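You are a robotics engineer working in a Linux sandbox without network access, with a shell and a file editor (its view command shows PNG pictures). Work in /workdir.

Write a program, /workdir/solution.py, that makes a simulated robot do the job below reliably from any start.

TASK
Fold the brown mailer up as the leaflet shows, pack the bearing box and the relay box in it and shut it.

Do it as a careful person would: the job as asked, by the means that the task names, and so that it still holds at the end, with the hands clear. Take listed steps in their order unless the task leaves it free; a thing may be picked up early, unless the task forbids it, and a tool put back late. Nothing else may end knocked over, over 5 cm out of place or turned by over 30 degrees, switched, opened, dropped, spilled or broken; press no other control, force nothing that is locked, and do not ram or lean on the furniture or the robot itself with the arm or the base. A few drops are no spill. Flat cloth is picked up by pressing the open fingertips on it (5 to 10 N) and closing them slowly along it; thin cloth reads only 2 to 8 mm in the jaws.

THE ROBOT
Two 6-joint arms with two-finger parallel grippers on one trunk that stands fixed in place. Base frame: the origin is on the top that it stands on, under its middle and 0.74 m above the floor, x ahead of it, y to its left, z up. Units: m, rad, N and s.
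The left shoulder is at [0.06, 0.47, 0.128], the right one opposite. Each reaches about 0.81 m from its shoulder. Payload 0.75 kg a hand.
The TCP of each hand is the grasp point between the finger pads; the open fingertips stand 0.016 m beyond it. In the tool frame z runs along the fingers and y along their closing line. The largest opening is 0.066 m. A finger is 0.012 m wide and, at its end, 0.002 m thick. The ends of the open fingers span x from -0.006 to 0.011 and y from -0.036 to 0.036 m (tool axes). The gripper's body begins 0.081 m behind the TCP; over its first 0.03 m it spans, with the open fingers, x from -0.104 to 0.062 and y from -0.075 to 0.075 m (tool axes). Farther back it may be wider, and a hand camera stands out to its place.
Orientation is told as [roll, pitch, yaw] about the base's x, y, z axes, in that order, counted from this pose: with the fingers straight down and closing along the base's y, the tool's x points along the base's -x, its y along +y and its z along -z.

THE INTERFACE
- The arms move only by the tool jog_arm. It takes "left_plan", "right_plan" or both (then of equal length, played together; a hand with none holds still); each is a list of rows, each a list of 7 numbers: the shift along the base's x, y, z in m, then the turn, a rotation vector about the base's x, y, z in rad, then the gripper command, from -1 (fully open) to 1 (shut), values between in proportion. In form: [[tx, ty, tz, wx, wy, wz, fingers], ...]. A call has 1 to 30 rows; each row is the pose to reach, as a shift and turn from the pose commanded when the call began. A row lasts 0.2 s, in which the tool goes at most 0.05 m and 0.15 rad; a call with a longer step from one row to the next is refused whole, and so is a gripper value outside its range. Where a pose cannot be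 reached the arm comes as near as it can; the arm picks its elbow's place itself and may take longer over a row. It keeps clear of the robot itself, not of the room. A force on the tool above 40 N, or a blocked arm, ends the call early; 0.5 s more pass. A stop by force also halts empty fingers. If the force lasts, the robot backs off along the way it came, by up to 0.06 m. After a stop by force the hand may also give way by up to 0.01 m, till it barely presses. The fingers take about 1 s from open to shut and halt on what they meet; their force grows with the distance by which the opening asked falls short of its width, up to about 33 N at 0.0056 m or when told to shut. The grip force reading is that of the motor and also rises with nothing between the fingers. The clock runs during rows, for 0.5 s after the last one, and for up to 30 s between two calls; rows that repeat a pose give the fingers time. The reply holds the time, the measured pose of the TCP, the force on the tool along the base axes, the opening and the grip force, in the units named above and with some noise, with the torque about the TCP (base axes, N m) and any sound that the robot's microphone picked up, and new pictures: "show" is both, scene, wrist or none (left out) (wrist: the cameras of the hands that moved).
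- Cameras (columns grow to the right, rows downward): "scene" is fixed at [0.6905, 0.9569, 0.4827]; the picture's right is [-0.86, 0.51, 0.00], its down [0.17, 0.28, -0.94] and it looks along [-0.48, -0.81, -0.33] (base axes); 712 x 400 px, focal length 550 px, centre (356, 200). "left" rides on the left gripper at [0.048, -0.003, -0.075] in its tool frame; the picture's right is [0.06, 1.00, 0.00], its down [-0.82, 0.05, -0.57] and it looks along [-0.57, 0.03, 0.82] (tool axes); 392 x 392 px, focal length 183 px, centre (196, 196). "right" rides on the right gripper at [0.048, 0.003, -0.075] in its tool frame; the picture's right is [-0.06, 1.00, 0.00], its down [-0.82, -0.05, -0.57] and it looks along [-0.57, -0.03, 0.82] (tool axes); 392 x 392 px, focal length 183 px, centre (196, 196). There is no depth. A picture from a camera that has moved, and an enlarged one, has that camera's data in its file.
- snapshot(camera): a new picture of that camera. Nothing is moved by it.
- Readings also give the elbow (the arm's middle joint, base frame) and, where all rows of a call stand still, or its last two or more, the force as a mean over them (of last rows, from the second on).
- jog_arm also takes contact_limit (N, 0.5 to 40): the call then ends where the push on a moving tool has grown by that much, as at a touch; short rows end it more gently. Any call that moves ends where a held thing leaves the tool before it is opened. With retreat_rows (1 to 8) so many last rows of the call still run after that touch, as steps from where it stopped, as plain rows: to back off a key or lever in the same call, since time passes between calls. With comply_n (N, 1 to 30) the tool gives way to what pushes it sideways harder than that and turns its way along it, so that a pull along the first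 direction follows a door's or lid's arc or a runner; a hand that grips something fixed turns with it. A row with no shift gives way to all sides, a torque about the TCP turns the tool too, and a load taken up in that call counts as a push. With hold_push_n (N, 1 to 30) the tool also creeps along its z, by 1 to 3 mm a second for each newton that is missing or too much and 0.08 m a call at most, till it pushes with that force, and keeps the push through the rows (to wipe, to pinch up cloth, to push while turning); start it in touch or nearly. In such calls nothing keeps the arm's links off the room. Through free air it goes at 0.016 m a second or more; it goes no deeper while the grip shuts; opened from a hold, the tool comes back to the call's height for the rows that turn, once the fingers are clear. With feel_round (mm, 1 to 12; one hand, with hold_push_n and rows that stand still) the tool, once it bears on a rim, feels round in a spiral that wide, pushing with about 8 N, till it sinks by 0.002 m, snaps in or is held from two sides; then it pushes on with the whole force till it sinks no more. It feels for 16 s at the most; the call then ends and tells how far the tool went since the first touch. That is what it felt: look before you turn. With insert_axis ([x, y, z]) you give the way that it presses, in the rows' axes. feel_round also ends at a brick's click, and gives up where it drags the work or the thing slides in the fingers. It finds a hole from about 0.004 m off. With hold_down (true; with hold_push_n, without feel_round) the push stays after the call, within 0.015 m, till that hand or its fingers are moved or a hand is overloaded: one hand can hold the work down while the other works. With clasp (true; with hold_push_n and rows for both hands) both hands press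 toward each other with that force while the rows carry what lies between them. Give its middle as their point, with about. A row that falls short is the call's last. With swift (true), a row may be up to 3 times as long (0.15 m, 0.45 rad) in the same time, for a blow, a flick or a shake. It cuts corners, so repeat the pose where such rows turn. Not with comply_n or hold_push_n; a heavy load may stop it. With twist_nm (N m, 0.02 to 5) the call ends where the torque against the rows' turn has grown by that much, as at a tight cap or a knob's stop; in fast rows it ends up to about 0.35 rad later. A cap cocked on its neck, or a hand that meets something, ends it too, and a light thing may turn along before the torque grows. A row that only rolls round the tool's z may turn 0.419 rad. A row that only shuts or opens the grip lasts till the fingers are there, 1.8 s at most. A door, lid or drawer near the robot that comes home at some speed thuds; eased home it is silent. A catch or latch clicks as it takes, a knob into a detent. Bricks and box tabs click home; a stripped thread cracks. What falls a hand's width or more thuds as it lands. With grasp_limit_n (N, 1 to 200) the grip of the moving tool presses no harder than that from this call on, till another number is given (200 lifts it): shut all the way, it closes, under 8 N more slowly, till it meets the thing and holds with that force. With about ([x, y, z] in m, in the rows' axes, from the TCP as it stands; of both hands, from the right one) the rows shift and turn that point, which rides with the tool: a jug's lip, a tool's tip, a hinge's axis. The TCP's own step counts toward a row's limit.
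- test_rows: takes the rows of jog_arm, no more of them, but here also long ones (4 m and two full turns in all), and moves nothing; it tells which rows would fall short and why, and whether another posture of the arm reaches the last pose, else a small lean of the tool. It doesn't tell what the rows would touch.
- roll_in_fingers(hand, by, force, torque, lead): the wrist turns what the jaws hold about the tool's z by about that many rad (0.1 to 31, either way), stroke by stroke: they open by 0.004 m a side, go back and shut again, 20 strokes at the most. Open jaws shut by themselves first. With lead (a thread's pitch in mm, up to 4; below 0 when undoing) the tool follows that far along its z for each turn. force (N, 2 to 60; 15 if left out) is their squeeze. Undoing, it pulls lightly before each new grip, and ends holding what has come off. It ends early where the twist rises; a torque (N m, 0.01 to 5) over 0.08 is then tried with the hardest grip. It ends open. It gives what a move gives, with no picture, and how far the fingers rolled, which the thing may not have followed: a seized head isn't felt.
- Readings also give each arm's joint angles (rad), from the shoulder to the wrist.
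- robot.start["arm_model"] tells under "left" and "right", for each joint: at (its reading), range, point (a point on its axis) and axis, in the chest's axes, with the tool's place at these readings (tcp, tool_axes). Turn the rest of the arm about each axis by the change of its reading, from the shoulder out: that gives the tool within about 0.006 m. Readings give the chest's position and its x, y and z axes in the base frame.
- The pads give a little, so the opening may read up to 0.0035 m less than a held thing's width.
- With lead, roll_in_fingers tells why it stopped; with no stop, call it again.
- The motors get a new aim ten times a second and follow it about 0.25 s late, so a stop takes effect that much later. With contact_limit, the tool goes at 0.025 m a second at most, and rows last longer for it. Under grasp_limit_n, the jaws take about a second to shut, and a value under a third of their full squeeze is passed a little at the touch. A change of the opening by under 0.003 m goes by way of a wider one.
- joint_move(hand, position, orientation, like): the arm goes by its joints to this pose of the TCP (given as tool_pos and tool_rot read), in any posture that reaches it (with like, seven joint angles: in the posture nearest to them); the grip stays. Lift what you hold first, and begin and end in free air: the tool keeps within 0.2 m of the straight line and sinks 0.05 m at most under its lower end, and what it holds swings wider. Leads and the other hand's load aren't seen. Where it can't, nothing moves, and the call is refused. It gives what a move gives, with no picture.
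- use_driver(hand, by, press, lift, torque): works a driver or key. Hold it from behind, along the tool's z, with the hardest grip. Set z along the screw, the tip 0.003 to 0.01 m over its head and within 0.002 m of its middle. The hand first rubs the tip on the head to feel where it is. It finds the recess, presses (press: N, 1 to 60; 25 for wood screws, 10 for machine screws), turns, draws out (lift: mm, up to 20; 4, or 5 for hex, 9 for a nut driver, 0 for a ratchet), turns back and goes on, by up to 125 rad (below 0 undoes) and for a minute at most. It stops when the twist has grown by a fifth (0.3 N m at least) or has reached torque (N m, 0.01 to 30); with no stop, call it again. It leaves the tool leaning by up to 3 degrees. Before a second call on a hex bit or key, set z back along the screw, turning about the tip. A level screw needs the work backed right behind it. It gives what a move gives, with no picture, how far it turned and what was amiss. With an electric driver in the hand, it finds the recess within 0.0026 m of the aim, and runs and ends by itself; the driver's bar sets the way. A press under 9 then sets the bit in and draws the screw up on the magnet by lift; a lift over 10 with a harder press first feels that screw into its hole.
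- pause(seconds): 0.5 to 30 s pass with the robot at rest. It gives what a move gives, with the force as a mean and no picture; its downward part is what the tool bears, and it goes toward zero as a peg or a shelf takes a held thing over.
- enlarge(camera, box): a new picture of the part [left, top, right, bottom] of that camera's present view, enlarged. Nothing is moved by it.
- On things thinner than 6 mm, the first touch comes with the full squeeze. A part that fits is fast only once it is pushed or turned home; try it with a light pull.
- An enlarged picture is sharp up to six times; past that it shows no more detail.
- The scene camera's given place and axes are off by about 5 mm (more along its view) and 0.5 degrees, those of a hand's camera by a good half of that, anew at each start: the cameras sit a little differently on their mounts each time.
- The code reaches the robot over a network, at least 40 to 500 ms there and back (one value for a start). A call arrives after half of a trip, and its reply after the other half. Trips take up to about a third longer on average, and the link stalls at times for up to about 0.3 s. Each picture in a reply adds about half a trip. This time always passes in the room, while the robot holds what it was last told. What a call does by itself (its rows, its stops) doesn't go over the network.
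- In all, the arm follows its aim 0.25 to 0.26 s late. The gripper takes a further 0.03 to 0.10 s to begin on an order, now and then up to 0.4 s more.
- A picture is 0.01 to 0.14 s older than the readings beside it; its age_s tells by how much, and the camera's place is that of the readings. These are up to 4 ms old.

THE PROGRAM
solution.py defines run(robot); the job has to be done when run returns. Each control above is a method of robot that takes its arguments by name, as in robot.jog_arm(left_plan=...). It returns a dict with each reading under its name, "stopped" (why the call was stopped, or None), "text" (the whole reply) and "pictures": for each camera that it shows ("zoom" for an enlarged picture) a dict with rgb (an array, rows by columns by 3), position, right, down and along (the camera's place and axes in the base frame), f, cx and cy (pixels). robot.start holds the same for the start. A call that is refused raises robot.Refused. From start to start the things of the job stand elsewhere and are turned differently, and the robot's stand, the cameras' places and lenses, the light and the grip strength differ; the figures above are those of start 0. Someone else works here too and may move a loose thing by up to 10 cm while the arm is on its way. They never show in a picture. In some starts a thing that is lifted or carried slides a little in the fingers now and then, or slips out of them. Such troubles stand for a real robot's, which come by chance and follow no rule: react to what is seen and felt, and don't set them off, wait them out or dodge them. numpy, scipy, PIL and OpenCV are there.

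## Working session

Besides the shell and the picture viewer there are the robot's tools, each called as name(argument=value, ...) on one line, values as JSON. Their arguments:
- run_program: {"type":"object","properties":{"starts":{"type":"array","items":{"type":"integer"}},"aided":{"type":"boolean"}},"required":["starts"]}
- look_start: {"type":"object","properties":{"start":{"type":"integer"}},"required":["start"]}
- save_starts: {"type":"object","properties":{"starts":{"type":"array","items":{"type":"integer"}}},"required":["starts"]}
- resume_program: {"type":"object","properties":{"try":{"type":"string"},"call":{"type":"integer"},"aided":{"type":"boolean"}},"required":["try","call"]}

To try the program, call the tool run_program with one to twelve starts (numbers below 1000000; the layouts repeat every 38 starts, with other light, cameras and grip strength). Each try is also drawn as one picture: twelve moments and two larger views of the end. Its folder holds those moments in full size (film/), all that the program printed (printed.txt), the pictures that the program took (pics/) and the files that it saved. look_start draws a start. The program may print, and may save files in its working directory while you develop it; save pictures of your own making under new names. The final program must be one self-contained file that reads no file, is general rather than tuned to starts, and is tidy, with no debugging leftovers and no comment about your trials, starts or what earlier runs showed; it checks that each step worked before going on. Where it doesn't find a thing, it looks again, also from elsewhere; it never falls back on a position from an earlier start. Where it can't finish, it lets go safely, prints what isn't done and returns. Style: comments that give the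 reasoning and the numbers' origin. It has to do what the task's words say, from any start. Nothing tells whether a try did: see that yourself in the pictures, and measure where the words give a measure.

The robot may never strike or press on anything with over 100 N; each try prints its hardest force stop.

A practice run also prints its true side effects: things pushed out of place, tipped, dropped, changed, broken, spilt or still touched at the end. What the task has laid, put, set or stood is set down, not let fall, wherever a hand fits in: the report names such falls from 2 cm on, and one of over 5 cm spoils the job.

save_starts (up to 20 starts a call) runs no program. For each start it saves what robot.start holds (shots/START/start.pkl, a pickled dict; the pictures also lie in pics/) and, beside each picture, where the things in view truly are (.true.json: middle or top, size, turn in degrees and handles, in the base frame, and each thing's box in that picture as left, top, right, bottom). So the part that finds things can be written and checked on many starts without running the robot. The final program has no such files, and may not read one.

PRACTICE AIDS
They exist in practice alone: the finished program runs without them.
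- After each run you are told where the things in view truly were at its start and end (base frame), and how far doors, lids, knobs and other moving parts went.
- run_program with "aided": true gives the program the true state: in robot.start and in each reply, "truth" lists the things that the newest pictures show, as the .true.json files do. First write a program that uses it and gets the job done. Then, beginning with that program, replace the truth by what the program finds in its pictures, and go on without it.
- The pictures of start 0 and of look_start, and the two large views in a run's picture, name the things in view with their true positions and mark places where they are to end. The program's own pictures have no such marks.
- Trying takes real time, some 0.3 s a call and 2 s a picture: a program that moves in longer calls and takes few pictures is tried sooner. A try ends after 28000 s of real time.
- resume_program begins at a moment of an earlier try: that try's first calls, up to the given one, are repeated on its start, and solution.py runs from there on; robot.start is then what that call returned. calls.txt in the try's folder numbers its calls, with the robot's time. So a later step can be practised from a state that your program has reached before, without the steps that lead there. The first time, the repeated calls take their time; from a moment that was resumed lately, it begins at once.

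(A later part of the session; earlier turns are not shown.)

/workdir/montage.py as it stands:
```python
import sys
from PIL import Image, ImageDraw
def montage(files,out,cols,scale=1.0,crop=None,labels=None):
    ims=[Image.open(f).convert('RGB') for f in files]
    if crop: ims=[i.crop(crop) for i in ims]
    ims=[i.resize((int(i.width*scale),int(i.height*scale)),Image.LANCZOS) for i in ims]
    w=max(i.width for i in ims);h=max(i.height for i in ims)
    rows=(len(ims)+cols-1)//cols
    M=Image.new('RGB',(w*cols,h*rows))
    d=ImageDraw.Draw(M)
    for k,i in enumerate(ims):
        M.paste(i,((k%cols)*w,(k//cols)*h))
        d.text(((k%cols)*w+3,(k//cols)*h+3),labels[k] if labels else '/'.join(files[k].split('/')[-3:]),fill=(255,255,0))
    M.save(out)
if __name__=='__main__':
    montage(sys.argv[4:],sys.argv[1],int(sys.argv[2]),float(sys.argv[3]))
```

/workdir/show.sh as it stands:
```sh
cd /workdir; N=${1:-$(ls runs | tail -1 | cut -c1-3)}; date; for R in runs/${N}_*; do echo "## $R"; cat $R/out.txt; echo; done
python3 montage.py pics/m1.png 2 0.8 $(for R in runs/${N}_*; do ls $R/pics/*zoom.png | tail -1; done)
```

run_program(starts=[48,49,50,51,52,53,54,55], aided=true)

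```text
start 48: the program ran to its end; ended at 932 s after 460 calls; force stops 0; side effects: none; picture: runs/072_start48/film.png
truly, at the start (base frame, m): brown mailer middle [0.227, -0.049, 0.002], turned 66.0 degrees; bearing box middle [0.148, -0.353, 0.008], turned -23.0 degrees; brown mailer inside top [0.224, -0.048, 0.003], turned 66.0 degrees; relay box middle [0.131, 0.211, 0.009], turned 179.0 degrees; brown mailer right outer wall middle [0.277, 0.063, 0.002], turned to -0.0 degrees (shut 90.0, open 0.0); brown mailer right front ear middle [0.349, 0.021, 0.002], turned to -0.0 degrees (shut 90.0, open 0.0); brown mailer front wall middle [0.303, -0.083, 0.002], turned to 0.0 degrees (shut 90.0, open 0.0); brown mailer right wall top middle [0.291, 0.093, 0.002], turned to 0.0 degrees (shut 90.0, open 0.0); brown mailer right back ear middle [0.198, 0.088, 0.002], turned to 0.0 degrees (shut 90.0, open 0.0); brown mailer right inner wall middle [0.304, 0.123, 0.002], turned to 0.0 degrees (shut 90.0, open 0.0); brown mailer back wall middle [0.151, -0.015, 0.002], turned to -0.0 degrees (shut 90.0, open 0.0); brown mailer left front ear middle [0.256, -0.187, 0.002], turned to -0.0 degrees (shut 90.0, open 0.0); brown mailer left outer wall middle [0.178, -0.162, 0.002], turned to -0.0 degrees (shut 90.0, open 0.0); brown mailer right lid wing middle [0.118, 0.113, 0.002], turned to 0.0 degrees (shut 90.0, open 0.0); brown mailer lid middle [0.076, 0.018, 0.002], turned to -0.0 degrees (shut 90.0, open 0.0); brown mailer left back ear middle [0.106, -0.12, 0.002], turned to 0.0 degrees (shut 90.0, open 0.0)
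truly, at the end (base frame, m): brown mailer left wall top middle [0.192, -0.089, 0.06], turned to 92.9 degrees (shut 90.0, open 0.0); brown mailer right wall top middle [0.218, 0.089, 0.061], turned to 87.3 degrees (shut 90.0, open 0.0); brown mailer left outer wall middle [0.192, -0.093, 0.031], turned to 89.5 degrees (shut 90.0, open 0.0); brown mailer right outer wall middle [0.219, 0.092, 0.031], turned to 89.5 degrees (shut 90.0, open 0.0); brown mailer left lid wing middle [0.191, -0.079, 0.037], turned to 94.6 degrees (shut 90.0, open 0.0); brown mailer right lid wing middle [0.214, 0.079, 0.037], turned to 95.2 degrees (shut 90.0, open 0.0); brown mailer right inner wall middle [0.218, 0.085, 0.032], turned to 92.0 degrees (shut 90.0, open 0.0); brown mailer left inner wall middle [0.193, -0.086, 0.031], turned to 86.4 degrees (shut 90.0, open 0.0); brown mailer lid middle [0.203, 0.0, 0.058], turned to 93.0 degrees (shut 90.0, open 0.0); brown mailer front wall middle [0.258, -0.008, 0.031], turned to 91.2 degrees (shut 90.0, open 0.0); brown mailer tuck flap middle [0.255, -0.007, 0.03], turned to 86.4 degrees (shut 90.0, open 0.0); brown mailer back wall middle [0.152, 0.008, 0.031], turned to 89.4 degrees (shut 90.0, open 0.0)
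truly, parts that move: brown mailer right outer wall turns from 90 (shut) to 0 (open) degrees: -0 at the start, -0.2 to 90.5 on the way, 89.5 at the end; brown mailer right front ear turns from 90 (shut) to 0 (open) degrees: -0 at the start, -27.8 to 157.4 on the way, 89.5 at the end; brown mailer front wall turns from 90 (shut) to 0 (open) degrees: 0 at the start, 0 to 148.2 on the way, 91.2 at the end; brown mailer right wall top turns from 90 (shut) to 0 (open) degrees: 0 at the start, 0 to 97.6 on the way, 87.3 at the end; brown mailer right back ear turns from 90 (shut) to 0 (open) degrees: 0 at the start, 0 to 172 on the way, 89.5 at the end; brown mailer right inner wall turns from 90 (shut) to 0 (open) degrees: 0 at the start, 0 to 110.5 on the way, 92 at the end; brown mailer back wall turns from 90 (shut) to 0 (open) degrees: -0 at the start, -0.1 to 92.6 on the way, 89.4 at the end; brown mailer left front ear turns from 90 (shut) to 0 (open) degrees: -0 at the start, -27.8 to 156.7 on the way, 89.5 at the end

start 49: the program ran to its end; ended at 996 s after 459 calls; force stops 0; side effects: none; picture: runs/072_start49/film.png
truly, at the start (base frame, m): brown mailer middle [0.231, 0.036, 0.002], turned 68.0 degrees; bearing box middle [0.304, -0.328, 0.008], turned 161.0 degrees; brown mailer inside top [0.227, 0.037, 0.003], turned 68.0 degrees; relay box middle [0.202, 0.38, 0.009], turned -18.0 degrees; brown mailer right inner wall middle [0.301, 0.21, 0.002], turned to 0.0 degrees (shut 90.0, open 0.0); brown mailer left front ear middle [0.265, -0.1, 0.002], turned to -0.0 degrees (shut 90.0, open 0.0); brown mailer right wall top middle [0.289, 0.18, 0.002], turned to 0.0 degrees (shut 90.0, open 0.0); brown mailer right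 front ear middle [0.35, 0.11, 0.002], turned to -0.0 degrees (shut 90.0, open 0.0); brown mailer right outer wall middle [0.277, 0.15, 0.002], turned to -0.0 degrees (shut 90.0, open 0.0); brown mailer front wall middle [0.308, 0.005, 0.002], turned to 0.0 degrees (shut 90.0, open 0.0); brown mailer left outer wall middle [0.185, -0.078, 0.002], turned to -0.0 degrees (shut 90.0, open 0.0); brown mailer left wall top middle [0.173, -0.109, 0.002], turned to 0.0 degrees (shut 90.0, open 0.0); brown mailer right back ear middle [0.197, 0.172, 0.002], turned to 0.0 degrees (shut 90.0, open 0.0); brown mailer left inner wall middle [0.161, -0.139, 0.002], turned to 0.0 degrees (shut 90.0, open 0.0); brown mailer left back ear middle [0.112, -0.039, 0.002], turned to 0.0 degrees (shut 90.0, open 0.0); brown mailer right lid wing middle [0.116, 0.194, 0.002], turned to 0.0 degrees (shut 90.0, open 0.0)
truly, at the end (base frame, m): brown mailer left wall top middle [0.193, -0.098, 0.061], turned to 87.8 degrees (shut 90.0, open 0.0); brown mailer right wall top middle [0.231, 0.079, 0.061], turned to 88.5 degrees (shut 90.0, open 0.0); brown mailer left outer wall middle [0.193, -0.101, 0.031], turned to 89.5 degrees (shut 90.0, open 0.0); brown mailer left lid wing middle [0.193, -0.087, 0.037], turned to 94.9 degrees (shut 90.0, open 0.0); brown mailer left inner wall middle [0.194, -0.094, 0.032], turned to 91.5 degrees (shut 90.0, open 0.0); brown mailer right outer wall middle [0.232, 0.082, 0.031], turned to 89.5 degrees (shut 90.0, open 0.0); brown mailer right lid wing middle [0.226, 0.069, 0.037], turned to 95.6 degrees (shut 90.0, open 0.0); brown mailer right inner wall middle [0.23, 0.075, 0.032], turned to 90.8 degrees (shut 90.0, open 0.0); brown mailer lid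 middle [0.21, -0.009, 0.058], turned to 93.0 degrees (shut 90.0, open 0.0); brown mailer front wall middle [0.264, -0.02, 0.031], turned to 91.2 degrees (shut 90.0, open 0.0); brown mailer tuck flap middle [0.261, -0.02, 0.03], turned to 86.5 degrees (shut 90.0, open 0.0); brown mailer back wall middle [0.159, 0.002, 0.031], turned to 89.4 degrees (shut 90.0, open 0.0); leaflet middle [-0.173, -0.087, 0.133], turned 89.0 degrees
truly, parts that move: brown mailer right inner wall turns from 90 (shut) to 0 (open) degrees: 0 at the start, -0.2 to 109.7 on the way, 90.8 at the end; brown mailer left front ear turns from 90 (shut) to 0 (open) degrees: -0 at the start, -30.7 to 157.8 on the way, 89.5 at the end; brown mailer right wall top turns from 90 (shut) to 0 (open) degrees: 0 at the start, 0 to 97.9 on the way, 88.5 at the end; brown mailer right front ear turns from 90 (shut) to 0 (open) degrees: -0 at the start, -30.7 to 157.5 on the way, 89.5 at the end; brown mailer right outer wall turns from 90 (shut) to 0 (open) degrees: -0 at the start, -0.2 to 90.6 on the way, 89.5 at the end; brown mailer front wall turns from 90 (shut) to 0 (open) degrees: 0 at the start, 0 to 149.1 on the way, 91.2 at the end; brown mailer left outer wall turns from 90 (shut) to 0 (open) degrees: -0 at the start, -0.2 to 90.7 on the way, 89.5 at the end; brown mailer left wall top turns from 90 (shut) to 0 (open) degrees: 0 at the start, 0 to 88.7 on the way, 87.8 at the end

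start 50: the program ran to its end; ended at 978 s after 441 calls; force stops 0; side effects: none; picture: runs/072_start50/film.png
truly, at the start (base frame, m): brown mailer middle [0.24, -0.014, 0.002], turned 106.0 degrees; bearing box middle [0.084, -0.242, 0.008], turned 87.0 degrees; brown mailer inside top [0.236, -0.015, 0.003], turned 106.0 degrees; relay box middle [0.071, 0.168, 0.009], turned 19.0 degrees; brown mailer right front ear middle [0.286, 0.118, 0.002], turned to -0.0 degrees (shut 90.0, open 0.0); brown mailer left inner wall middle [0.293, -0.194, 0.002], turned to 0.0 degrees (shut 90.0, open 0.0); brown mailer front wall middle [0.319, 0.01, 0.002], turned to 0.0 degrees (shut 90.0, open 0.0); brown mailer left wall top middle [0.284, -0.163, 0.002], turned to 0.0 degrees (shut 90.0, open 0.0); brown mailer left front ear middle [0.35, -0.1, 0.002], turned to -0.0 degrees (shut 90.0, open 0.0); brown mailer left outer wall middle [0.274, -0.132, 0.002], turned to -0.0 degrees (shut 90.0, open 0.0); brown mailer right outer wall middle [0.205, 0.104, 0.002], turned to -0.0 degrees (shut 90.0, open 0.0); brown mailer right wall top middle [0.196, 0.136, 0.002], turned to 0.0 degrees (shut 90.0, open 0.0); brown mailer right inner wall middle [0.186, 0.167, 0.002], turned to 0.0 degrees (shut 90.0, open 0.0); brown mailer left back ear middle [0.193, -0.146, 0.002], turned to 0.0 degrees (shut 90.0, open 0.0); brown mailer right back ear middle [0.129, 0.072, 0.002], turned to 0.0 degrees (shut 90.0, open 0.0); brown mailer back wall middle [0.159, -0.037, 0.002], turned to -0.0 degrees (shut 90.0, open 0.0)
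truly, at the end (base frame, m): brown mailer left wall top middle [0.192, -0.088, 0.06], turned to 92.9 degrees (shut 90.0, open 0.0); brown mailer right wall top middle [0.223, 0.09, 0.06], turned to 91.6 degrees (shut 90.0, open 0.0); brown mailer left outer wall middle [0.191, -0.091, 0.031], turned to 89.5 degrees (shut 90.0, open 0.0); brown mailer right outer wall middle [0.224, 0.093, 0.031], turned to 89.5 degrees (shut 90.0, open 0.0); brown mailer left lid wing middle [0.192, -0.078, 0.037], turned to 95.6 degrees (shut 90.0, open 0.0); brown mailer left inner wall middle [0.192, -0.084, 0.031], turned to 86.4 degrees (shut 90.0, open 0.0); brown mailer right lid wing middle [0.22, 0.08, 0.037], turned to 95.4 degrees (shut 90.0, open 0.0); brown mailer right inner wall middle [0.222, 0.086, 0.031], turned to 87.7 degrees (shut 90.0, open 0.0); brown mailer lid middle [0.207, 0.001, 0.058], turned to 91.5 degrees (shut 90.0, open 0.0); brown mailer front wall middle [0.261, -0.009, 0.031], turned to 89.7 degrees (shut 90.0, open 0.0); brown mailer back wall middle [0.155, 0.01, 0.031], turned to 90.8 degrees (shut 90.0, open 0.0); leaflet middle [-0.182, -0.055, 0.133], turned 97.0 degrees
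truly, parts that move: brown mailer right front ear turns from 90 (shut) to 0 (open) degrees: -0 at the start, -33.5 to 157.1 on the way, 89.5 at the end; brown mailer left inner wall turns from 90 (shut) to 0 (open) degrees: 0 at the start, 0 to 110.2 on the way, 86.4 at the end; brown mailer front wall turns from 90 (shut) to 0 (open) degrees: 0 at the start, 0 to 149.8 on the way, 89.7 at the end; brown mailer left wall top turns from 90 (shut) to 0 (open) degrees: 0 at the start, 0 to 95.3 on the way, 92.9 at the end; brown mailer left front ear turns from 90 (shut) to 0 (open) degrees: -0 at the start, -33.5 to 157.4 on the way, 89.5 at the end; brown mailer left outer wall turns from 90 (shut) to 0 (open) degrees: -0 at the start, -0.2 to 90.6 on the way, 89.5 at the end; brown mailer right outer wall turns from 90 (shut) to 0 (open) degrees: -0 at the start, -0.2 to 90.5 on the way, 89.5 at the end; brown mailer right wall top turns from 90 (shut) to 0 (open) degrees: 0 at the start, 0 to 98 on the way, 91.6 at the end

start 51: the program ran to its end; ended at 587 s after 258 calls; force stops 0; side effects: spares mailer left back ear is still touched; picture: runs/072_start51/film.png
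truly, at the start (base frame, m): brown mailer middle [0.205, -0.042, 0.002], turned 61.0 degrees; bearing box middle [0.098, -0.265, 0.008], turned -46.0 degrees; brown mailer inside top [0.202, -0.04, 0.003], turned 61.0 degrees; relay box middle [0.002, 0.208, 0.009], turned 123.0 degrees; brown mailer right wall top middle [0.281, 0.094, 0.002], turned to 0.0 degrees (shut 90.0, open 0.0); brown mailer right inner wall middle [0.297, 0.122, 0.002], turned to 0.0 degrees (shut 90.0, open 0.0); brown mailer right front ear middle [0.332, 0.017, 0.002], turned to -0.0 degrees (shut 90.0, open 0.0); brown mailer right outer wall middle [0.265, 0.065, 0.002], turned to -0.0 degrees (shut 90.0, open 0.0); brown mailer right back ear middle [0.189, 0.097, 0.002], turned to 0.0 degrees (shut 90.0, open 0.0); brown mailer front wall middle [0.278, -0.083, 0.002], turned to 0.0 degrees (shut 90.0, open 0.0); brown mailer left front ear middle [0.222, -0.182, 0.002], turned to -0.0 degrees (shut 90.0, open 0.0); brown mailer back wall middle [0.132, -0.002, 0.002], turned to -0.0 degrees (shut 90.0, open 0.0); brown mailer left outer wall middle [0.146, -0.15, 0.002], turned to -0.0 degrees (shut 90.0, open 0.0); brown mailer right lid wing middle [0.111, 0.129, 0.002], turned to 0.0 degrees (shut 90.0, open 0.0); brown mailer left wall top middle [0.13, -0.178, 0.002], turned to 0.0 degrees (shut 90.0, open 0.0); brown mailer left inner wall middle [0.114, -0.207, 0.002], turned to 0.0 degrees (shut 90.0, open 0.0)
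truly, at the end (base frame, m): brown mailer middle [0.219, 0.0, 0.002], turned 89.0 degrees; bearing box middle [0.139, -0.317, 0.008], turned -45.0 degrees; relay box middle [0.002, 0.208, 0.009], turned 123.0 degrees; brown mailer left back ear middle [0.186, -0.089, 0.031], turned to 90.4 degrees (shut 90.0, open 0.0); brown mailer left front ear middle [0.249, -0.088, 0.03], turned to 94.1 degrees (shut 90.0, open 0.0); brown mailer left outer wall middle [0.217, -0.123, 0.002], turned to 0.8 degrees (shut 90.0, open 0.0); brown mailer left lid wing middle [0.157, -0.103, 0.113], turned to 0.4 degrees (shut 90.0, open 0.0); brown mailer left wall top middle [0.217, -0.156, 0.002], turned to 0.8 degrees (shut 90.0, open 0.0); brown mailer right lid wing middle [0.159, 0.104, 0.114], turned to 0.6 degrees (shut 90.0, open 0.0); brown mailer right inner wall middle [0.22, 0.105, 0.073], turned to 33.7 degrees (shut 90.0, open 0.0); brown mailer right wall top middle [0.22, 0.129, 0.052], turned to 55.1 degrees (shut 90.0, open 0.0); brown mailer back wall middle [0.163, 0.001, 0.031], turned to 86.6 degrees (shut 90.0, open 0.0); brown mailer left inner wall middle [0.217, -0.187, 0.011], turned to 16.0 degrees (shut 90.0, open 0.0); brown mailer front wall middle [0.273, 0.0, 0.031], turned to 88.3 degrees (shut 90.0, open 0.0); brown mailer lid middle [0.158, 0.0, 0.113], turned to 0.2 degrees (shut 90.0, open 0.0); brown mailer right outer wall middle [0.22, 0.112, 0.025], turned to 51.9 degrees (shut 90.0, open 0.0)
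truly, parts that move: brown mailer right wall top turns from 90 (shut) to 0 (open) degrees: 0 at the start, 0 to 98.1 on the way, 55.1 at the end; brown mailer right inner wall turns from 90 (shut) to 0 (open) degrees: 0 at the start, -0.1 to 90.1 on the way, 33.7 at the end; brown mailer right front ear turns from 90 (shut) to 0 (open) degrees: -0 at the start, -35.1 to 157.2 on the way, 93.9 at the end; brown mailer right outer wall turns from 90 (shut) to 0 (open) degrees: -0 at the start, -0.2 to 90.7 on the way, 51.9 at the end; brown mailer right back ear turns from 90 (shut) to 0 (open) degrees: 0 at the start, 0 to 172 on the way, 96.6 at the end; brown mailer front wall turns from 90 (shut) to 0 (open) degrees: 0 at the start, 0 to 150.1 on the way, 88.3 at the end; brown mailer left front ear turns from 90 (shut) to 0 (open) degrees: -0 at the start, -35.1 to 158.2 on the way, 94.1 at the end; brown mailer back wall turns from 90 (shut) to 0 (open) degrees: -0 at the start, -0.1 to 92.6 on the way, 86.6 at the end

start 52: the program ran to its end; ended at 902 s after 504 calls; force stops 0; side effects: none; picture: runs/072_start52/film.png
truly, at the start (base frame, m): brown mailer middle [0.123, 0.017, 0.002], turned -96.0 degrees; bearing box middle [0.25, 0.202, 0.008], turned 54.0 degrees; brown mailer inside top [0.127, 0.017, 0.003], turned -96.0 degrees; relay box middle [0.191, -0.227, 0.009], turned 94.0 degrees; leaflet middle [0.493, -0.061, 0.133], turned -100.0 degrees; brown mailer right lid wing middle [0.278, -0.102, 0.002], turned to 0.0 degrees (shut 90.0, open 0.0); brown mailer tuck flap middle [0.366, -0.007, 0.002], turned to -0.0 degrees (shut 90.0, open 0.0); brown mailer lid middle [0.288, 0.001, 0.002], turned to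 -0.0 degrees (shut 90.0, open 0.0); brown mailer right back ear middle [0.194, -0.104, 0.002], turned to 0.0 degrees (shut 90.0, open 0.0); brown mailer back wall middle [0.207, 0.009, 0.002], turned to -0.0 degrees (shut 90.0, open 0.0); brown mailer left lid wing middle [0.299, 0.104, 0.002], turned to 0.0 degrees (shut 90.0, open 0.0); brown mailer left back ear middle [0.216, 0.122, 0.002], turned to 0.0 degrees (shut 90.0, open 0.0); brown mailer right outer wall middle [0.111, -0.105, 0.002], turned to -0.0 degrees (shut 90.0, open 0.0); brown mailer right wall top middle [0.108, -0.138, 0.002], turned to 0.0 degrees (shut 90.0, open 0.0); brown mailer right inner wall middle [0.105, -0.17, 0.002], turned to 0.0 degrees (shut 90.0, open 0.0); brown mailer left wall top middle [0.139, 0.172, 0.002], turned to 0.0 degrees (shut 90.0, open 0.0)
truly, at the end (base frame, m): brown mailer middle [0.183, -0.006, 0.002], turned 82.0 degrees; brown mailer left wall top middle [0.171, -0.096, 0.061], turned to 88.8 degrees (shut 90.0, open 0.0); brown mailer right wall top middle [0.195, 0.083, 0.061], turned to 89.1 degrees (shut 90.0, open 0.0); brown mailer right outer wall middle [0.196, 0.086, 0.031], turned to 89.5 degrees (shut 90.0, open 0.0); brown mailer left outer wall middle [0.17, -0.099, 0.031], turned to 89.5 degrees (shut 90.0, open 0.0); brown mailer left lid wing middle [0.169, -0.086, 0.037], turned to 94.3 degrees (shut 90.0, open 0.0); brown mailer right lid wing middle [0.191, 0.074, 0.037], turned to 94.6 degrees (shut 90.0, open 0.0); brown mailer left inner wall middle [0.171, -0.092, 0.032], turned to 90.5 degrees (shut 90.0, open 0.0); brown mailer right inner wall middle [0.195, 0.079, 0.032], turned to 90.2 degrees (shut 90.0, open 0.0); brown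 mailer lid middle [0.181, -0.006, 0.058], turned to 93.0 degrees (shut 90.0, open 0.0); brown mailer front wall middle [0.236, -0.014, 0.031], turned to 91.2 degrees (shut 90.0, open 0.0); brown mailer back wall middle [0.129, 0.001, 0.031], turned to 89.3 degrees (shut 90.0, open 0.0); leaflet middle [0.497, -0.061, 0.133], turned -99.0 degrees; marker pen middle [0.548, -0.39, 0.009], turned -70.0 degrees
truly, parts that move: brown mailer right lid wing turns from 90 (shut) to 0 (open) degrees: 0 at the start, 0 to 172 on the way, 94.6 at the end; brown mailer tuck flap turns from 90 (shut) to 0 (open) degrees: -0 at the start, -0.2 to 104.5 on the way, 86.4 at the end; brown mailer lid turns from 90 (shut) to 0 (open) degrees: -0 at the start, -10.9 to 98.5 on the way, 93 at the end; brown mailer right back ear turns from 90 (shut) to 0 (open) degrees: 0 at the start, 0 to 172 on the way, 89.5 at the end; brown mailer back wall turns from 90 (shut) to 0 (open) degrees: -0 at the start, -0.1 to 92.6 on the way, 89.3 at the end; brown mailer left lid wing turns from 90 (shut) to 0 (open) degrees: 0 at the start, 0 to 172 on the way, 94.3 at the end; brown mailer left back ear turns from 90 (shut) to 0 (open) degrees: 0 at the start, 0 to 172 on the way, 89.5 at the end; brown mailer right outer wall turns from 90 (shut) to 0 (open) degrees: -0 at the start, -0.2 to 90.5 on the way, 89.5 at the end

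start 53: the program ran to its end; ended at 819 s after 445 calls; force stops 1, the hardest at 40 N; side effects: none; picture: runs/072_start53/film.png
truly, at the start (base frame, m): brown mailer middle [0.168, -0.023, 0.002], turned 90.0 degrees; bearing box middle [0.031, -0.185, 0.008], turned 96.0 degrees; brown mailer inside top [0.164, -0.023, 0.003], turned 90.0 degrees; relay box middle [0.049, 0.185, 0.009], turned -166.0 degrees; brown mailer left front ear middle [0.249, -0.137, 0.002], turned to -0.0 degrees (shut 90.0, open 0.0); brown mailer right front ear middle [0.25, 0.09, 0.002], turned to -0.0 degrees (shut 90.0, open 0.0); brown mailer front wall middle [0.251, -0.023, 0.002], turned to 0.0 degrees (shut 90.0, open 0.0); brown mailer left outer wall middle [0.167, -0.146, 0.002], turned to -0.0 degrees (shut 90.0, open 0.0); brown mailer left wall top middle [0.167, -0.179, 0.002], turned to 0.0 degrees (shut 90.0, open 0.0); brown mailer left inner wall middle [0.167, -0.211, 0.002], turned to 0.0 degrees (shut 90.0, open 0.0); brown mailer right outer wall middle [0.168, 0.1, 0.002], turned to -0.0 degrees (shut 90.0, open 0.0); brown mailer right wall top middle [0.168, 0.133, 0.002], turned to 0.0 degrees (shut 90.0, open 0.0); brown mailer right inner wall middle [0.168, 0.165, 0.002], turned to 0.0 degrees (shut 90.0, open 0.0); brown mailer left back ear middle [0.085, -0.137, 0.002], turned to 0.0 degrees (shut 90.0, open 0.0); brown mailer right back ear middle [0.086, 0.091, 0.002], turned to 0.0 degrees (shut 90.0, open 0.0); brown mailer back wall middle [0.084, -0.023, 0.002], turned to -0.0 degrees (shut 90.0, open 0.0)
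truly, at the end (base frame, m): brown mailer middle [0.212, -0.006, 0.002], turned 82.0 degrees; brown mailer left wall top middle [0.2, -0.095, 0.061], turned to 87.9 degrees (shut 90.0, open 0.0); brown mailer right wall top middle [0.224, 0.083, 0.061], turned to 88.5 degrees (shut 90.0, open 0.0); brown mailer left outer wall middle [0.199, -0.099, 0.031], turned to 89.5 degrees (shut 90.0, open 0.0); brown mailer left lid wing middle [0.199, -0.085, 0.037], turned to 94.9 degrees (shut 90.0, open 0.0); brown mailer left inner wall middle [0.2, -0.092, 0.032], turned to 91.4 degrees (shut 90.0, open 0.0); brown mailer right outer wall middle [0.225, 0.087, 0.031], turned to 89.5 degrees (shut 90.0, open 0.0); brown mailer right lid wing middle [0.22, 0.074, 0.037], turned to 94.1 degrees (shut 90.0, open 0.0); brown mailer right inner wall middle [0.224, 0.08, 0.032], turned to 90.8 degrees (shut 90.0, open 0.0); brown mailer lid middle [0.21, -0.006, 0.058], turned to 92.7 degrees (shut 90.0, open 0.0); brown mailer front wall middle [0.265, -0.013, 0.031], turned to 90.9 degrees (shut 90.0, open 0.0); brown mailer tuck flap middle [0.262, -0.013, 0.03], turned to 86.7 degrees (shut 90.0, open 0.0); brown mailer back wall middle [0.158, 0.001, 0.031], turned to 89.6 degrees (shut 90.0, open 0.0)
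truly, parts that move: brown mailer left front ear turns from 90 (shut) to 0 (open) degrees: -0 at the start, -27.8 to 159 on the way, 89.5 at the end; brown mailer right front ear turns from 90 (shut) to 0 (open) degrees: -0 at the start, -27.8 to 158.2 on the way, 89.5 at the end; brown mailer front wall turns from 90 (shut) to 0 (open) degrees: 0 at the start, 0 to 148.4 on the way, 90.9 at the end; brown mailer left outer wall turns from 90 (shut) to 0 (open) degrees: -0 at the start, -0.2 to 91 on the way, 89.5 at the end; brown mailer left wall top turns from 90 (shut) to 0 (open) degrees: 0 at the start, 0 to 91 on the way, 87.9 at the end; brown mailer left inner wall turns from 90 (shut) to 0 (open) degrees: 0 at the start, 0 to 110.9 on the way, 91.4 at the end; brown mailer right outer wall turns from 90 (shut) to 0 (open) degrees: -0 at the start, -0.2 to 90.5 on the way, 89.5 at the end; brown mailer right wall top turns from 90 (shut) to 0 (open) degrees: 0 at the start, 0 to 97.9 on the way, 88.5 at the end

start 54: the program ran to its end; ended at 865 s after 469 calls; force stops 0; side effects: none; picture: runs/072_start54/film.png
truly, at the start (base frame, m): brown mailer middle [0.236, -0.043, 0.002], turned 66.0 degrees; bearing box middle [0.094, -0.321, 0.008], turned -148.0 degrees; brown mailer inside top [0.233, -0.041, 0.003], turned 66.0 degrees; relay box middle [0.011, 0.209, 0.009], turned -40.0 degrees; brown mailer right outer wall middle [0.287, 0.069, 0.002], turned to -0.0 degrees (shut 90.0, open 0.0); brown mailer right front ear middle [0.358, 0.027, 0.002], turned to -0.0 degrees (shut 90.0, open 0.0); brown mailer right wall top middle [0.301, 0.099, 0.002], turned to 0.0 degrees (shut 90.0, open 0.0); brown mailer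 front wall middle [0.312, -0.077, 0.002], turned to 0.0 degrees (shut 90.0, open 0.0); brown mailer right back ear middle [0.209, 0.095, 0.002], turned to 0.0 degrees (shut 90.0, open 0.0); brown mailer right inner wall middle [0.314, 0.128, 0.002], turned to 0.0 degrees (shut 90.0, open 0.0); brown mailer back wall middle [0.16, -0.008, 0.002], turned to -0.0 degrees (shut 90.0, open 0.0); brown mailer right lid wing middle [0.128, 0.12, 0.002], turned to 0.0 degrees (shut 90.0, open 0.0); brown mailer lid middle [0.086, 0.026, 0.002], turned to -0.0 degrees (shut 90.0, open 0.0); brown mailer left front ear middle [0.264, -0.18, 0.002], turned to -0.0 degrees (shut 90.0, open 0.0); brown mailer left outer wall middle [0.185, -0.155, 0.002], turned to -0.0 degrees (shut 90.0, open 0.0); brown mailer left back ear middle [0.115, -0.112, 0.002], turned to 0.0 degrees (shut 90.0, open 0.0)
truly, at the end (base frame, m): brown mailer left wall top middle [0.19, -0.095, 0.061], turned to 89.8 degrees (shut 90.0, open 0.0); brown mailer right wall top middle [0.223, 0.083, 0.06], turned to 92.0 degrees (shut 90.0, open 0.0); brown mailer left outer wall middle [0.189, -0.098, 0.031], turned to 89.5 degrees (shut 90.0, open 0.0); brown mailer left lid wing middle [0.19, -0.085, 0.037], turned to 94.7 degrees (shut 90.0, open 0.0); brown mailer left inner wall middle [0.191, -0.091, 0.032], turned to 89.5 degrees (shut 90.0, open 0.0); brown mailer right outer wall middle [0.224, 0.086, 0.031], turned to 89.5 degrees (shut 90.0, open 0.0); brown mailer right lid wing middle [0.22, 0.073, 0.037], turned to 94.4 degrees (shut 90.0, open 0.0); brown mailer right inner wall middle [0.223, 0.079, 0.031], turned to 87.3 degrees (shut 90.0, open 0.0); brown mailer lid middle [0.206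, -0.006, 0.058], turned to 91.8 degrees (shut 90.0, open 0.0); brown mailer front wall middle [0.26, -0.016, 0.031], turned to 90.0 degrees (shut 90.0, open 0.0); brown mailer tuck flap middle [0.257, -0.015, 0.03], turned to 87.7 degrees (shut 90.0, open 0.0); brown mailer back wall middle [0.154, 0.004, 0.031], turned to 90.5 degrees (shut 90.0, open 0.0); leaflet middle [-0.211, -0.092, 0.133], turned 97.0 degrees
truly, parts that move: brown mailer right outer wall turns from 90 (shut) to 0 (open) degrees: -0 at the start, -0.2 to 90.6 on the way, 89.5 at the end; brown mailer right front ear turns from 90 (shut) to 0 (open) degrees: -0 at the start, -27.8 to 158.5 on the way, 89.5 at the end; brown mailer right wall top turns from 90 (shut) to 0 (open) degrees: 0 at the start, 0 to 98 on the way, 92 at the end; brown mailer front wall turns from 90 (shut) to 0 (open) degrees: 0 at the start, 0 to 148.4 on the way, 90 at the end; brown mailer right back ear turns from 90 (shut) to 0 (open) degrees: 0 at the start, 0 to 172 on the way, 89.5 at the end; brown mailer right inner wall turns from 90 (shut) to 0 (open) degrees: 0 at the start, 0 to 109.6 on the way, 87.3 at the end; brown mailer back wall turns from 90 (shut) to 0 (open) degrees: -0 at the start, -0 to 92.6 on the way, 90.5 at the end; brown mailer right lid wing turns from 90 (shut) to 0 (open) degrees: 0 at the start, -0.1 to 172 on the way, 94.4 at the end

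start 55: the program ran to its end; ended at 823 s after 452 calls; force stops 0; side effects: none; picture: runs/072_start55/film.png
truly, at the start (base frame, m): brown mailer middle [0.244, -0.031, 0.002], turned 78.0 degrees; bearing box middle [0.063, -0.206, 0.008], turned 8.0 degrees; brown mailer inside top [0.24, -0.03, 0.003], turned 78.0 degrees; relay box middle [0.13, 0.192, 0.009], turned 175.0 degrees; brown mailer right front ear middle [0.347, 0.064, 0.002], turned to -0.0 degrees (shut 90.0, open 0.0); brown mailer right wall top middle [0.275, 0.121, 0.002], turned to 0.0 degrees (shut 90.0, open 0.0); brown mailer right outer wall middle [0.269, 0.089, 0.002], turned to -0.0 degrees (shut 90.0, open 0.0); brown mailer right inner wall middle [0.282, 0.153, 0.002], turned to 0.0 degrees (shut 90.0, open 0.0); brown mailer front wall middle [0.325, -0.048, 0.002], turned to 0.0 degrees (shut 90.0, open 0.0); brown mailer left front ear middle [0.301, -0.159, 0.002], turned to -0.0 degrees (shut 90.0, open 0.0); brown mailer right back ear middle [0.186, 0.097, 0.002], turned to 0.0 degrees (shut 90.0, open 0.0); brown mailer left inner wall middle [0.206, -0.216, 0.002], turned to 0.0 degrees (shut 90.0, open 0.0); brown mailer left wall top middle [0.212, -0.184, 0.002], turned to 0.0 degrees (shut 90.0, open 0.0); brown mailer left outer wall middle [0.219, -0.152, 0.002], turned to -0.0 degrees (shut 90.0, open 0.0); brown mailer back wall middle [0.162, -0.014, 0.002], turned to -0.0 degrees (shut 90.0, open 0.0); brown mailer right lid wing middle [0.102, 0.104, 0.002], turned to 0.0 degrees (shut 90.0, open 0.0)
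truly, at the end (base frame, m): brown mailer left wall top middle [0.199, -0.098, 0.061], turned to 87.3 degrees (shut 90.0, open 0.0); brown mailer right wall top middle [0.228, 0.08, 0.061], turned to 87.6 degrees (shut 90.0, open 0.0); brown mailer left outer wall middle [0.199, -0.101, 0.031], turned to 89.5 degrees (shut 90.0, open 0.0); brown mailer left lid wing middle [0.198, -0.088, 0.037], turned to 94.4 degrees (shut 90.0, open 0.0); brown mailer left inner wall middle [0.2, -0.094, 0.032], turned to 92.0 degrees (shut 90.0, open 0.0); brown mailer right outer wall middle [0.228, 0.084, 0.031], turned to 89.5 degrees (shut 90.0, open 0.0); brown mailer right lid wing middle [0.223, 0.071, 0.037], turned to 94.7 degrees (shut 90.0, open 0.0); brown mailer right inner wall middle [0.227, 0.077, 0.032], turned to 91.7 degrees (shut 90.0, open 0.0); brown mailer lid middle [0.211, -0.008, 0.058], turned to 93.0 degrees (shut 90.0, open 0.0); brown mailer front wall middle [0.266, -0.017, 0.031], turned to 91.2 degrees (shut 90.0, open 0.0); brown mailer tuck flap middle [0.263, -0.017, 0.03], turned to 86.4 degrees (shut 90.0, open 0.0); brown mailer back wall middle [0.16, 0.0, 0.031], turned to 89.3 degrees (shut 90.0, open 0.0); leaflet middle [-0.199, 0.064, 0.133], turned 86.0 degrees
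truly, parts that move: brown mailer right front ear turns from 90 (shut) to 0 (open) degrees: -0 at the start, -31.2 to 158.7 on the way, 89.5 at the end; brown mailer right wall top turns from 90 (shut) to 0 (open) degrees: 0 at the start, 0 to 97.9 on the way, 87.6 at the end; brown mailer right outer wall turns from 90 (shut) to 0 (open) degrees: -0 at the start, -0.2 to 90.6 on the way, 89.5 at the end; brown mailer right inner wall turns from 90 (shut) to 0 (open) degrees: 0 at the start, 0 to 109.4 on the way, 91.7 at the end; brown mailer front wall turns from 90 (shut) to 0 (open) degrees: 0 at the start, 0 to 149.2 on the way, 91.2 at the end; brown mailer left front ear turns from 90 (shut) to 0 (open) degrees: -0 at the start, -31.2 to 158.9 on the way, 89.5 at the end; brown mailer right back ear turns from 90 (shut) to 0 (open) degrees: 0 at the start, 0 to 170.9 on the way, 89.5 at the end; brown mailer left inner wall turns from 90 (shut) to 0 (open) degrees: 0 at the start, 0 to 110.6 on the way, 92 at the end
```

```bash
cd /workdir && sh show.sh | grep -v '^cal' | sed 's/ok[0-9]@[0-9]* //g'
```

```text
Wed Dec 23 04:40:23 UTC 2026
## runs/072_start48
ok10@412 ok11@421 ok12@432 ok13@443 ok14@457 DONE t=931

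## runs/072_start49
ok10@398 ok11@407 ok12@431 ok13@442 ok14@456 DONE t=996

## runs/072_start50
ok10@393 ok11@402 ok12@413 ok13@424 ok14@438 DONE t=978

## runs/072_start51
FAILED 6 roll the left side wall 257 Failed('the tabs of a side wall are not in their slots')

## runs/072_start52
ok10@456 ok11@465 ok12@476 ok13@487 ok14@501 DONE t=902

## runs/072_start53
  !! 65 fold_front:1128/pinch_up:1119 ['stopped in row 1 (left hand): the force on the tool passed its limit at 40 N (the readings']
ok10@397 ok11@406 ok12@417 ok13@428 ok14@442 DONE t=819

## runs/072_start54
  !! 379 let_go:1366/lift:768 ['stopped in row 4 (left hand): the held thing left the tool; the commanded pose is now the ']
ok10@408 ok11@417 ok12@441 ok13@452 ok14@466 DONE t=865

## runs/072_start55
ok10@404 ok11@413 ok12@424 ok13@435 ok14@449 DONE t=823
```

```bash
cd /workdir && sed -n '/== 6/,$p' runs/072_start51/log.txt | grep -E 'roll_over:13(29|30|31)|^look|lock_tabs' | cut -c1-170 | sed 's/[a-z]*_side:13[0-9]*\///' | tail -22; echo; grep -h 'roll_over:1330' runs/072_start{48,49,50,52,53,54,55}/log.txt | cut -d' ' -f1,3- | cut -c1-150; grep -B3 -A6 '^65 ' runs/072_start53/log.txt | cut -c1-150; grep -B2 -A1 'lower_lid:1[0-9]*/let_go\|^408 \|^418 ' runs/072_start49/log.txt | cut -c1-150 | head -5;  grep -B2 '^418 ' runs/072_start54/log.txt | cut -c1-150; grep -h 'hold:1363/press:76' runs/072_start{49,54,55}/log.txt | grep 763 | cut -c1-120
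```

```text
look 207 q0.55 0s M(217 7 94) back=89 err(1.1 1.4 0.0) bear-:95/86
look 211 q0.55 0s M(217 6 94) back=86 err(0.7 1.6 -0.0) bear-:95/86
look 219 q0.55 0s M(220 5 92) outer+=49 inner+=20 err(1.2 1.0 0.3) outer+:49/90 bear-:94/88
look 221 q0.56 0s M(220 4 92) back=86 err(0.4 1.0 0.3) outer+:48/90 bear-:94/88
223 roll_over:1329 +[99  9 76] e[-1 -1  1] F[9 5 1] w32 | inner+=21 outer+=87
224 roll_over:1330 +[65  8 49] e[-1 -2  4] F[11  5  1] w32 | top+=94 inner+=36 outer+=89 bear+=92 bear-=92 dM(-5 -5 -3) t0
225 roll_over:1331 +[69 11 24] e[-3  1  3] F[-2 -1  5] w26 | top+=98 inner+=61 fear+=89 bear+=90
226 lock_tabs:1335 +[78 12 25] e[-6  2  4] F[-11  -4   0] w18 | top+=82 inner+=85 bear-=90
227 lock_tabs:1337 +[85 12 25] e[-5  2  4] F[ 5  4 -2] w17 | top+=79 inner+=89 dM(2 1 1) t0
228 lock_tabs:1338 +[84 11 13] e[-6  1  1] F[-5 -1 15] w19 | 
look 233 q0.57 0s M(223 3 91) outer+=52 top+=53 inner+=54 err(-0.1 0.9 0.6) bear-:93/89
235 roll_over:1329 +[99 10 76] e[-1  0  1] F[8 6 1] w32 | 
236 roll_over:1330 +[59 13 65] e[-7  3 20] F[12  9 20] w32 | top+=96 inner+=5 outer+=80 bear+=125
look 241 q0.59 0s M(223 2 90) outer+=51 top+=49 inner+=41 err(0.3 1.3 0.5) top+:49/55 inner+:41/34 outer+:51/55 bear+:90/97 bear-:93/89
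243 roll_over:1329 +[100   9  76] e[ 0 -1  1] F[8 6 2] w32 | outer+=60
244 roll_over:1330 +[59 12 66] e[-7  2 21] F[13  7 22] w33 | top+=92 fear+=93 outer+=91
look 249 q0.59 0s M(223 2 90) outer+=51 top+=49 inner+=41 err(0.2 1.9 0.3) top+:49/55 inner+:41/34 fear+:90/94 outer+:51/56 bear+:90/97
251 roll_over:1329 +[100  10  75] e[0 0 0] F[8 5 2] w32 | top+=57 outer+=60
252 roll_over:1330 +[59 12 66] e[-7  2 21] F[15  8 20] w33 | top+=82 fear+=96 outer+=91
look 257 q0.58 0s M(224 1 90) outer+=52 top+=49 inner+=41 err(-0.1 1.9 0.7) top+:49/55 inner+:41/34 fear+:90/94 outer+:52/56 bear+:90/97

239 +[67  9 51] e[ 1 -1  6] F[9 3 1] w32 | outer+=88 fear+=92 top+=94 bear+=90 inner+=34 bear-=92 dM(-4 -5 -3) t0
268 -[65  8 49] e[-1 -2  4] F[11  5  2] w32 | outer-=90 bear-=94 top-=87 inner-=37 dM(2 0 1) t0
229 +[65  7 49] e[-1 -3  4] F[10  4  0] w32 | inner+=34 top+=94 outer+=90 bear+=94 bear-=93 dM(-5 -4 -3) t0
258 -[65  8 49] e[-1 -2  4] F[10  6  3] w32 | fear-=98 outer-=91 top-=87 inner-=35 bear-=95
221 +[63  7 49] e[-3 -3  4] F[10  5  2] w32 | outer+=90 top+=93 inner+=35 bear-=94 dM(-5 -5 -4) t0
250 -[66  7 50] e[ 0 -3  5] F[10  5  1] w32 | inner-=36 top-=88 fear-=96 outer-=91 bear-=96
287 +[65  7 49] e[-1 -3  4] F[9 3 1] w32 | bear-=93 outer+=90 top+=91 inner+=37 dM(-4 -5 -3) t0
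316 -[64  8 49] e[-2 -2  4] F[12  5  2] w32 | bear-=94 top-=87 inner-=36 outer-=91 fear-=97
225 +[65  7 49] e[-1 -3  4] F[11  4  1] w32 | outer+=90 top+=96 inner+=34 bear-=90 dM(-4 -5 -3) t0
254 -[64  6 52] e[-2 -4  7] F[11  5  5] w32 | fear-=104 outer-=91 top-=77 inner-=43 bear-=97
236 +[64  9 49] e[-2 -1  4] F[12  4  1] w32 | outer+=88 fear+=93 top+=92 bear+=91 inner+=36 bear-=92 dM(-4 -4 -3) t0
265 -[64  8 50] e[-2 -2  5] F[10  6  1] w32 | fear-=96 outer-=91 bear-=94 top-=86 inner-=34
232 +[63  9 49] e[-3 -1  4] F[9 4 1] w32 | top+=96 outer+=90 inner+=31 bear-=92 dM(-5 -6 -3) t0
261 -[64  8 51] e[-2 -2  6] F[10  5  1] w32 | fear-=101 inner-=34 top-=85 outer-=91 bear-=95
62 pinch_up:1111/press:763 +[ 45 -51   4] e[0 0 0] F[13  7 23] w66 | 
63 fold_front:1128/pinch_up:1114 +[ 45 -51   4] e[0 0 0] F[-9 -8 19] w63 | 
64 fold_front:1128/pinch_up:1116 +[ 44 -53   5] e[-1 -2  1] F[-1 -1 27] w58 | front=45
65 fold_front:1128/pinch_up:1119 +[ 44 -54   5] e[-1 -3  1] F[ 3 -1  0] w59 | front=17 !!
66 pinch_up:1120/lift:768 +[ 40 -53  60] e[-4  1  6] F[ 0 -1 -7] w66 | 
67 look:794/stand_back:787 +[155  -9 136] e[-4  2  6] F[-10  -6   0] w66 -[159 -15 132] e[-1 -1  2] F[-2 -2  3] w66 | 
look 70 q0.54 0s M(205 0 90) front=16 err(-1.2 0.4 -0.3) 
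71 fold_front:1134/scoop_front:1167 +[ 78 -99  75] e[-2  1  5] F[ 6  8 -1] w40 -[58 28 66] e[-2  0  6] F[10  3  0] w0 | 
72 scoop_front:1168/press:757 -[59 28 18] e[-1  0  6] F[-2  0  5] w0 | 
73 scoop_front:1168/press:761 -[61 30  4] e[1 2 0] F[2 1 9] w0 | 
407 wait:675 | 
== 12 lower the lid
408 let_go:1366/lift:768 -[93 -6 77] e[ 0  1 -1] F[ 1  0 -7] w10 | fear-=89
409 let_go:1367/stand_back:787 -[154 -14 129] e[ 1  0 -1] F[ 9  5 -4] w66 | 
--
417 wait:675 | 
== 12 lower the lid
418 let_go:1366/lift:768 -[92 -7 79] e[-1  0  1] F[-1 -1 -7] w10 | fear-=89 bear-=89
243 hold:1363/press:763 +[92 -8 63] e[ 1  0 -1] F[-3 -6 10] w11 | inner+=95
351 hold:1363/press:763 +[90 -9 63] e[0 0 0] F[13  6 20] w11 | fear+=91 bear+=91
379 hold:1363/press:763 -[92 -7 59] e[-1  0 -1] F[ 2 -2 20] w13 | fear-=91
417 hold:1363/press:763 -[92 -8 59] e[ 0  0 -1] F[-1 -2 17] w12 | fear-=91
250 hold:1363/press:763 +[89 -7 61] e[ 0  0 -1] F[ 3 -4 19] w12 | top+=93 inner+=87
360 hold:1363/press:763 +[89 -7 59] e[-1  1 -2] F[-1 -3 14] w13 | 
389 hold:1363/press:763 -[92 -7 58] e[ 0  0 -1] F[ 1 -2 20] w12 | 
427 hold:1363/press:763 -[92 -8 58] e[ 0  0 -1] F[ 1 -1 20] w12 | 
246 hold:1363/press:763 +[90 -8 62] e[0 0 0] F[ 8 -1 23] w11 | 
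357 hold:1363/press:763 +[89 -8 62] e[-1  0 -1] F[ 6 -4 20] w12 | fear+=91 top+=88 inner+=92
385 hold:1363/press:763 -[92 -7 60] e[0 0 0] F[-1 -4 18] w12 | 
```

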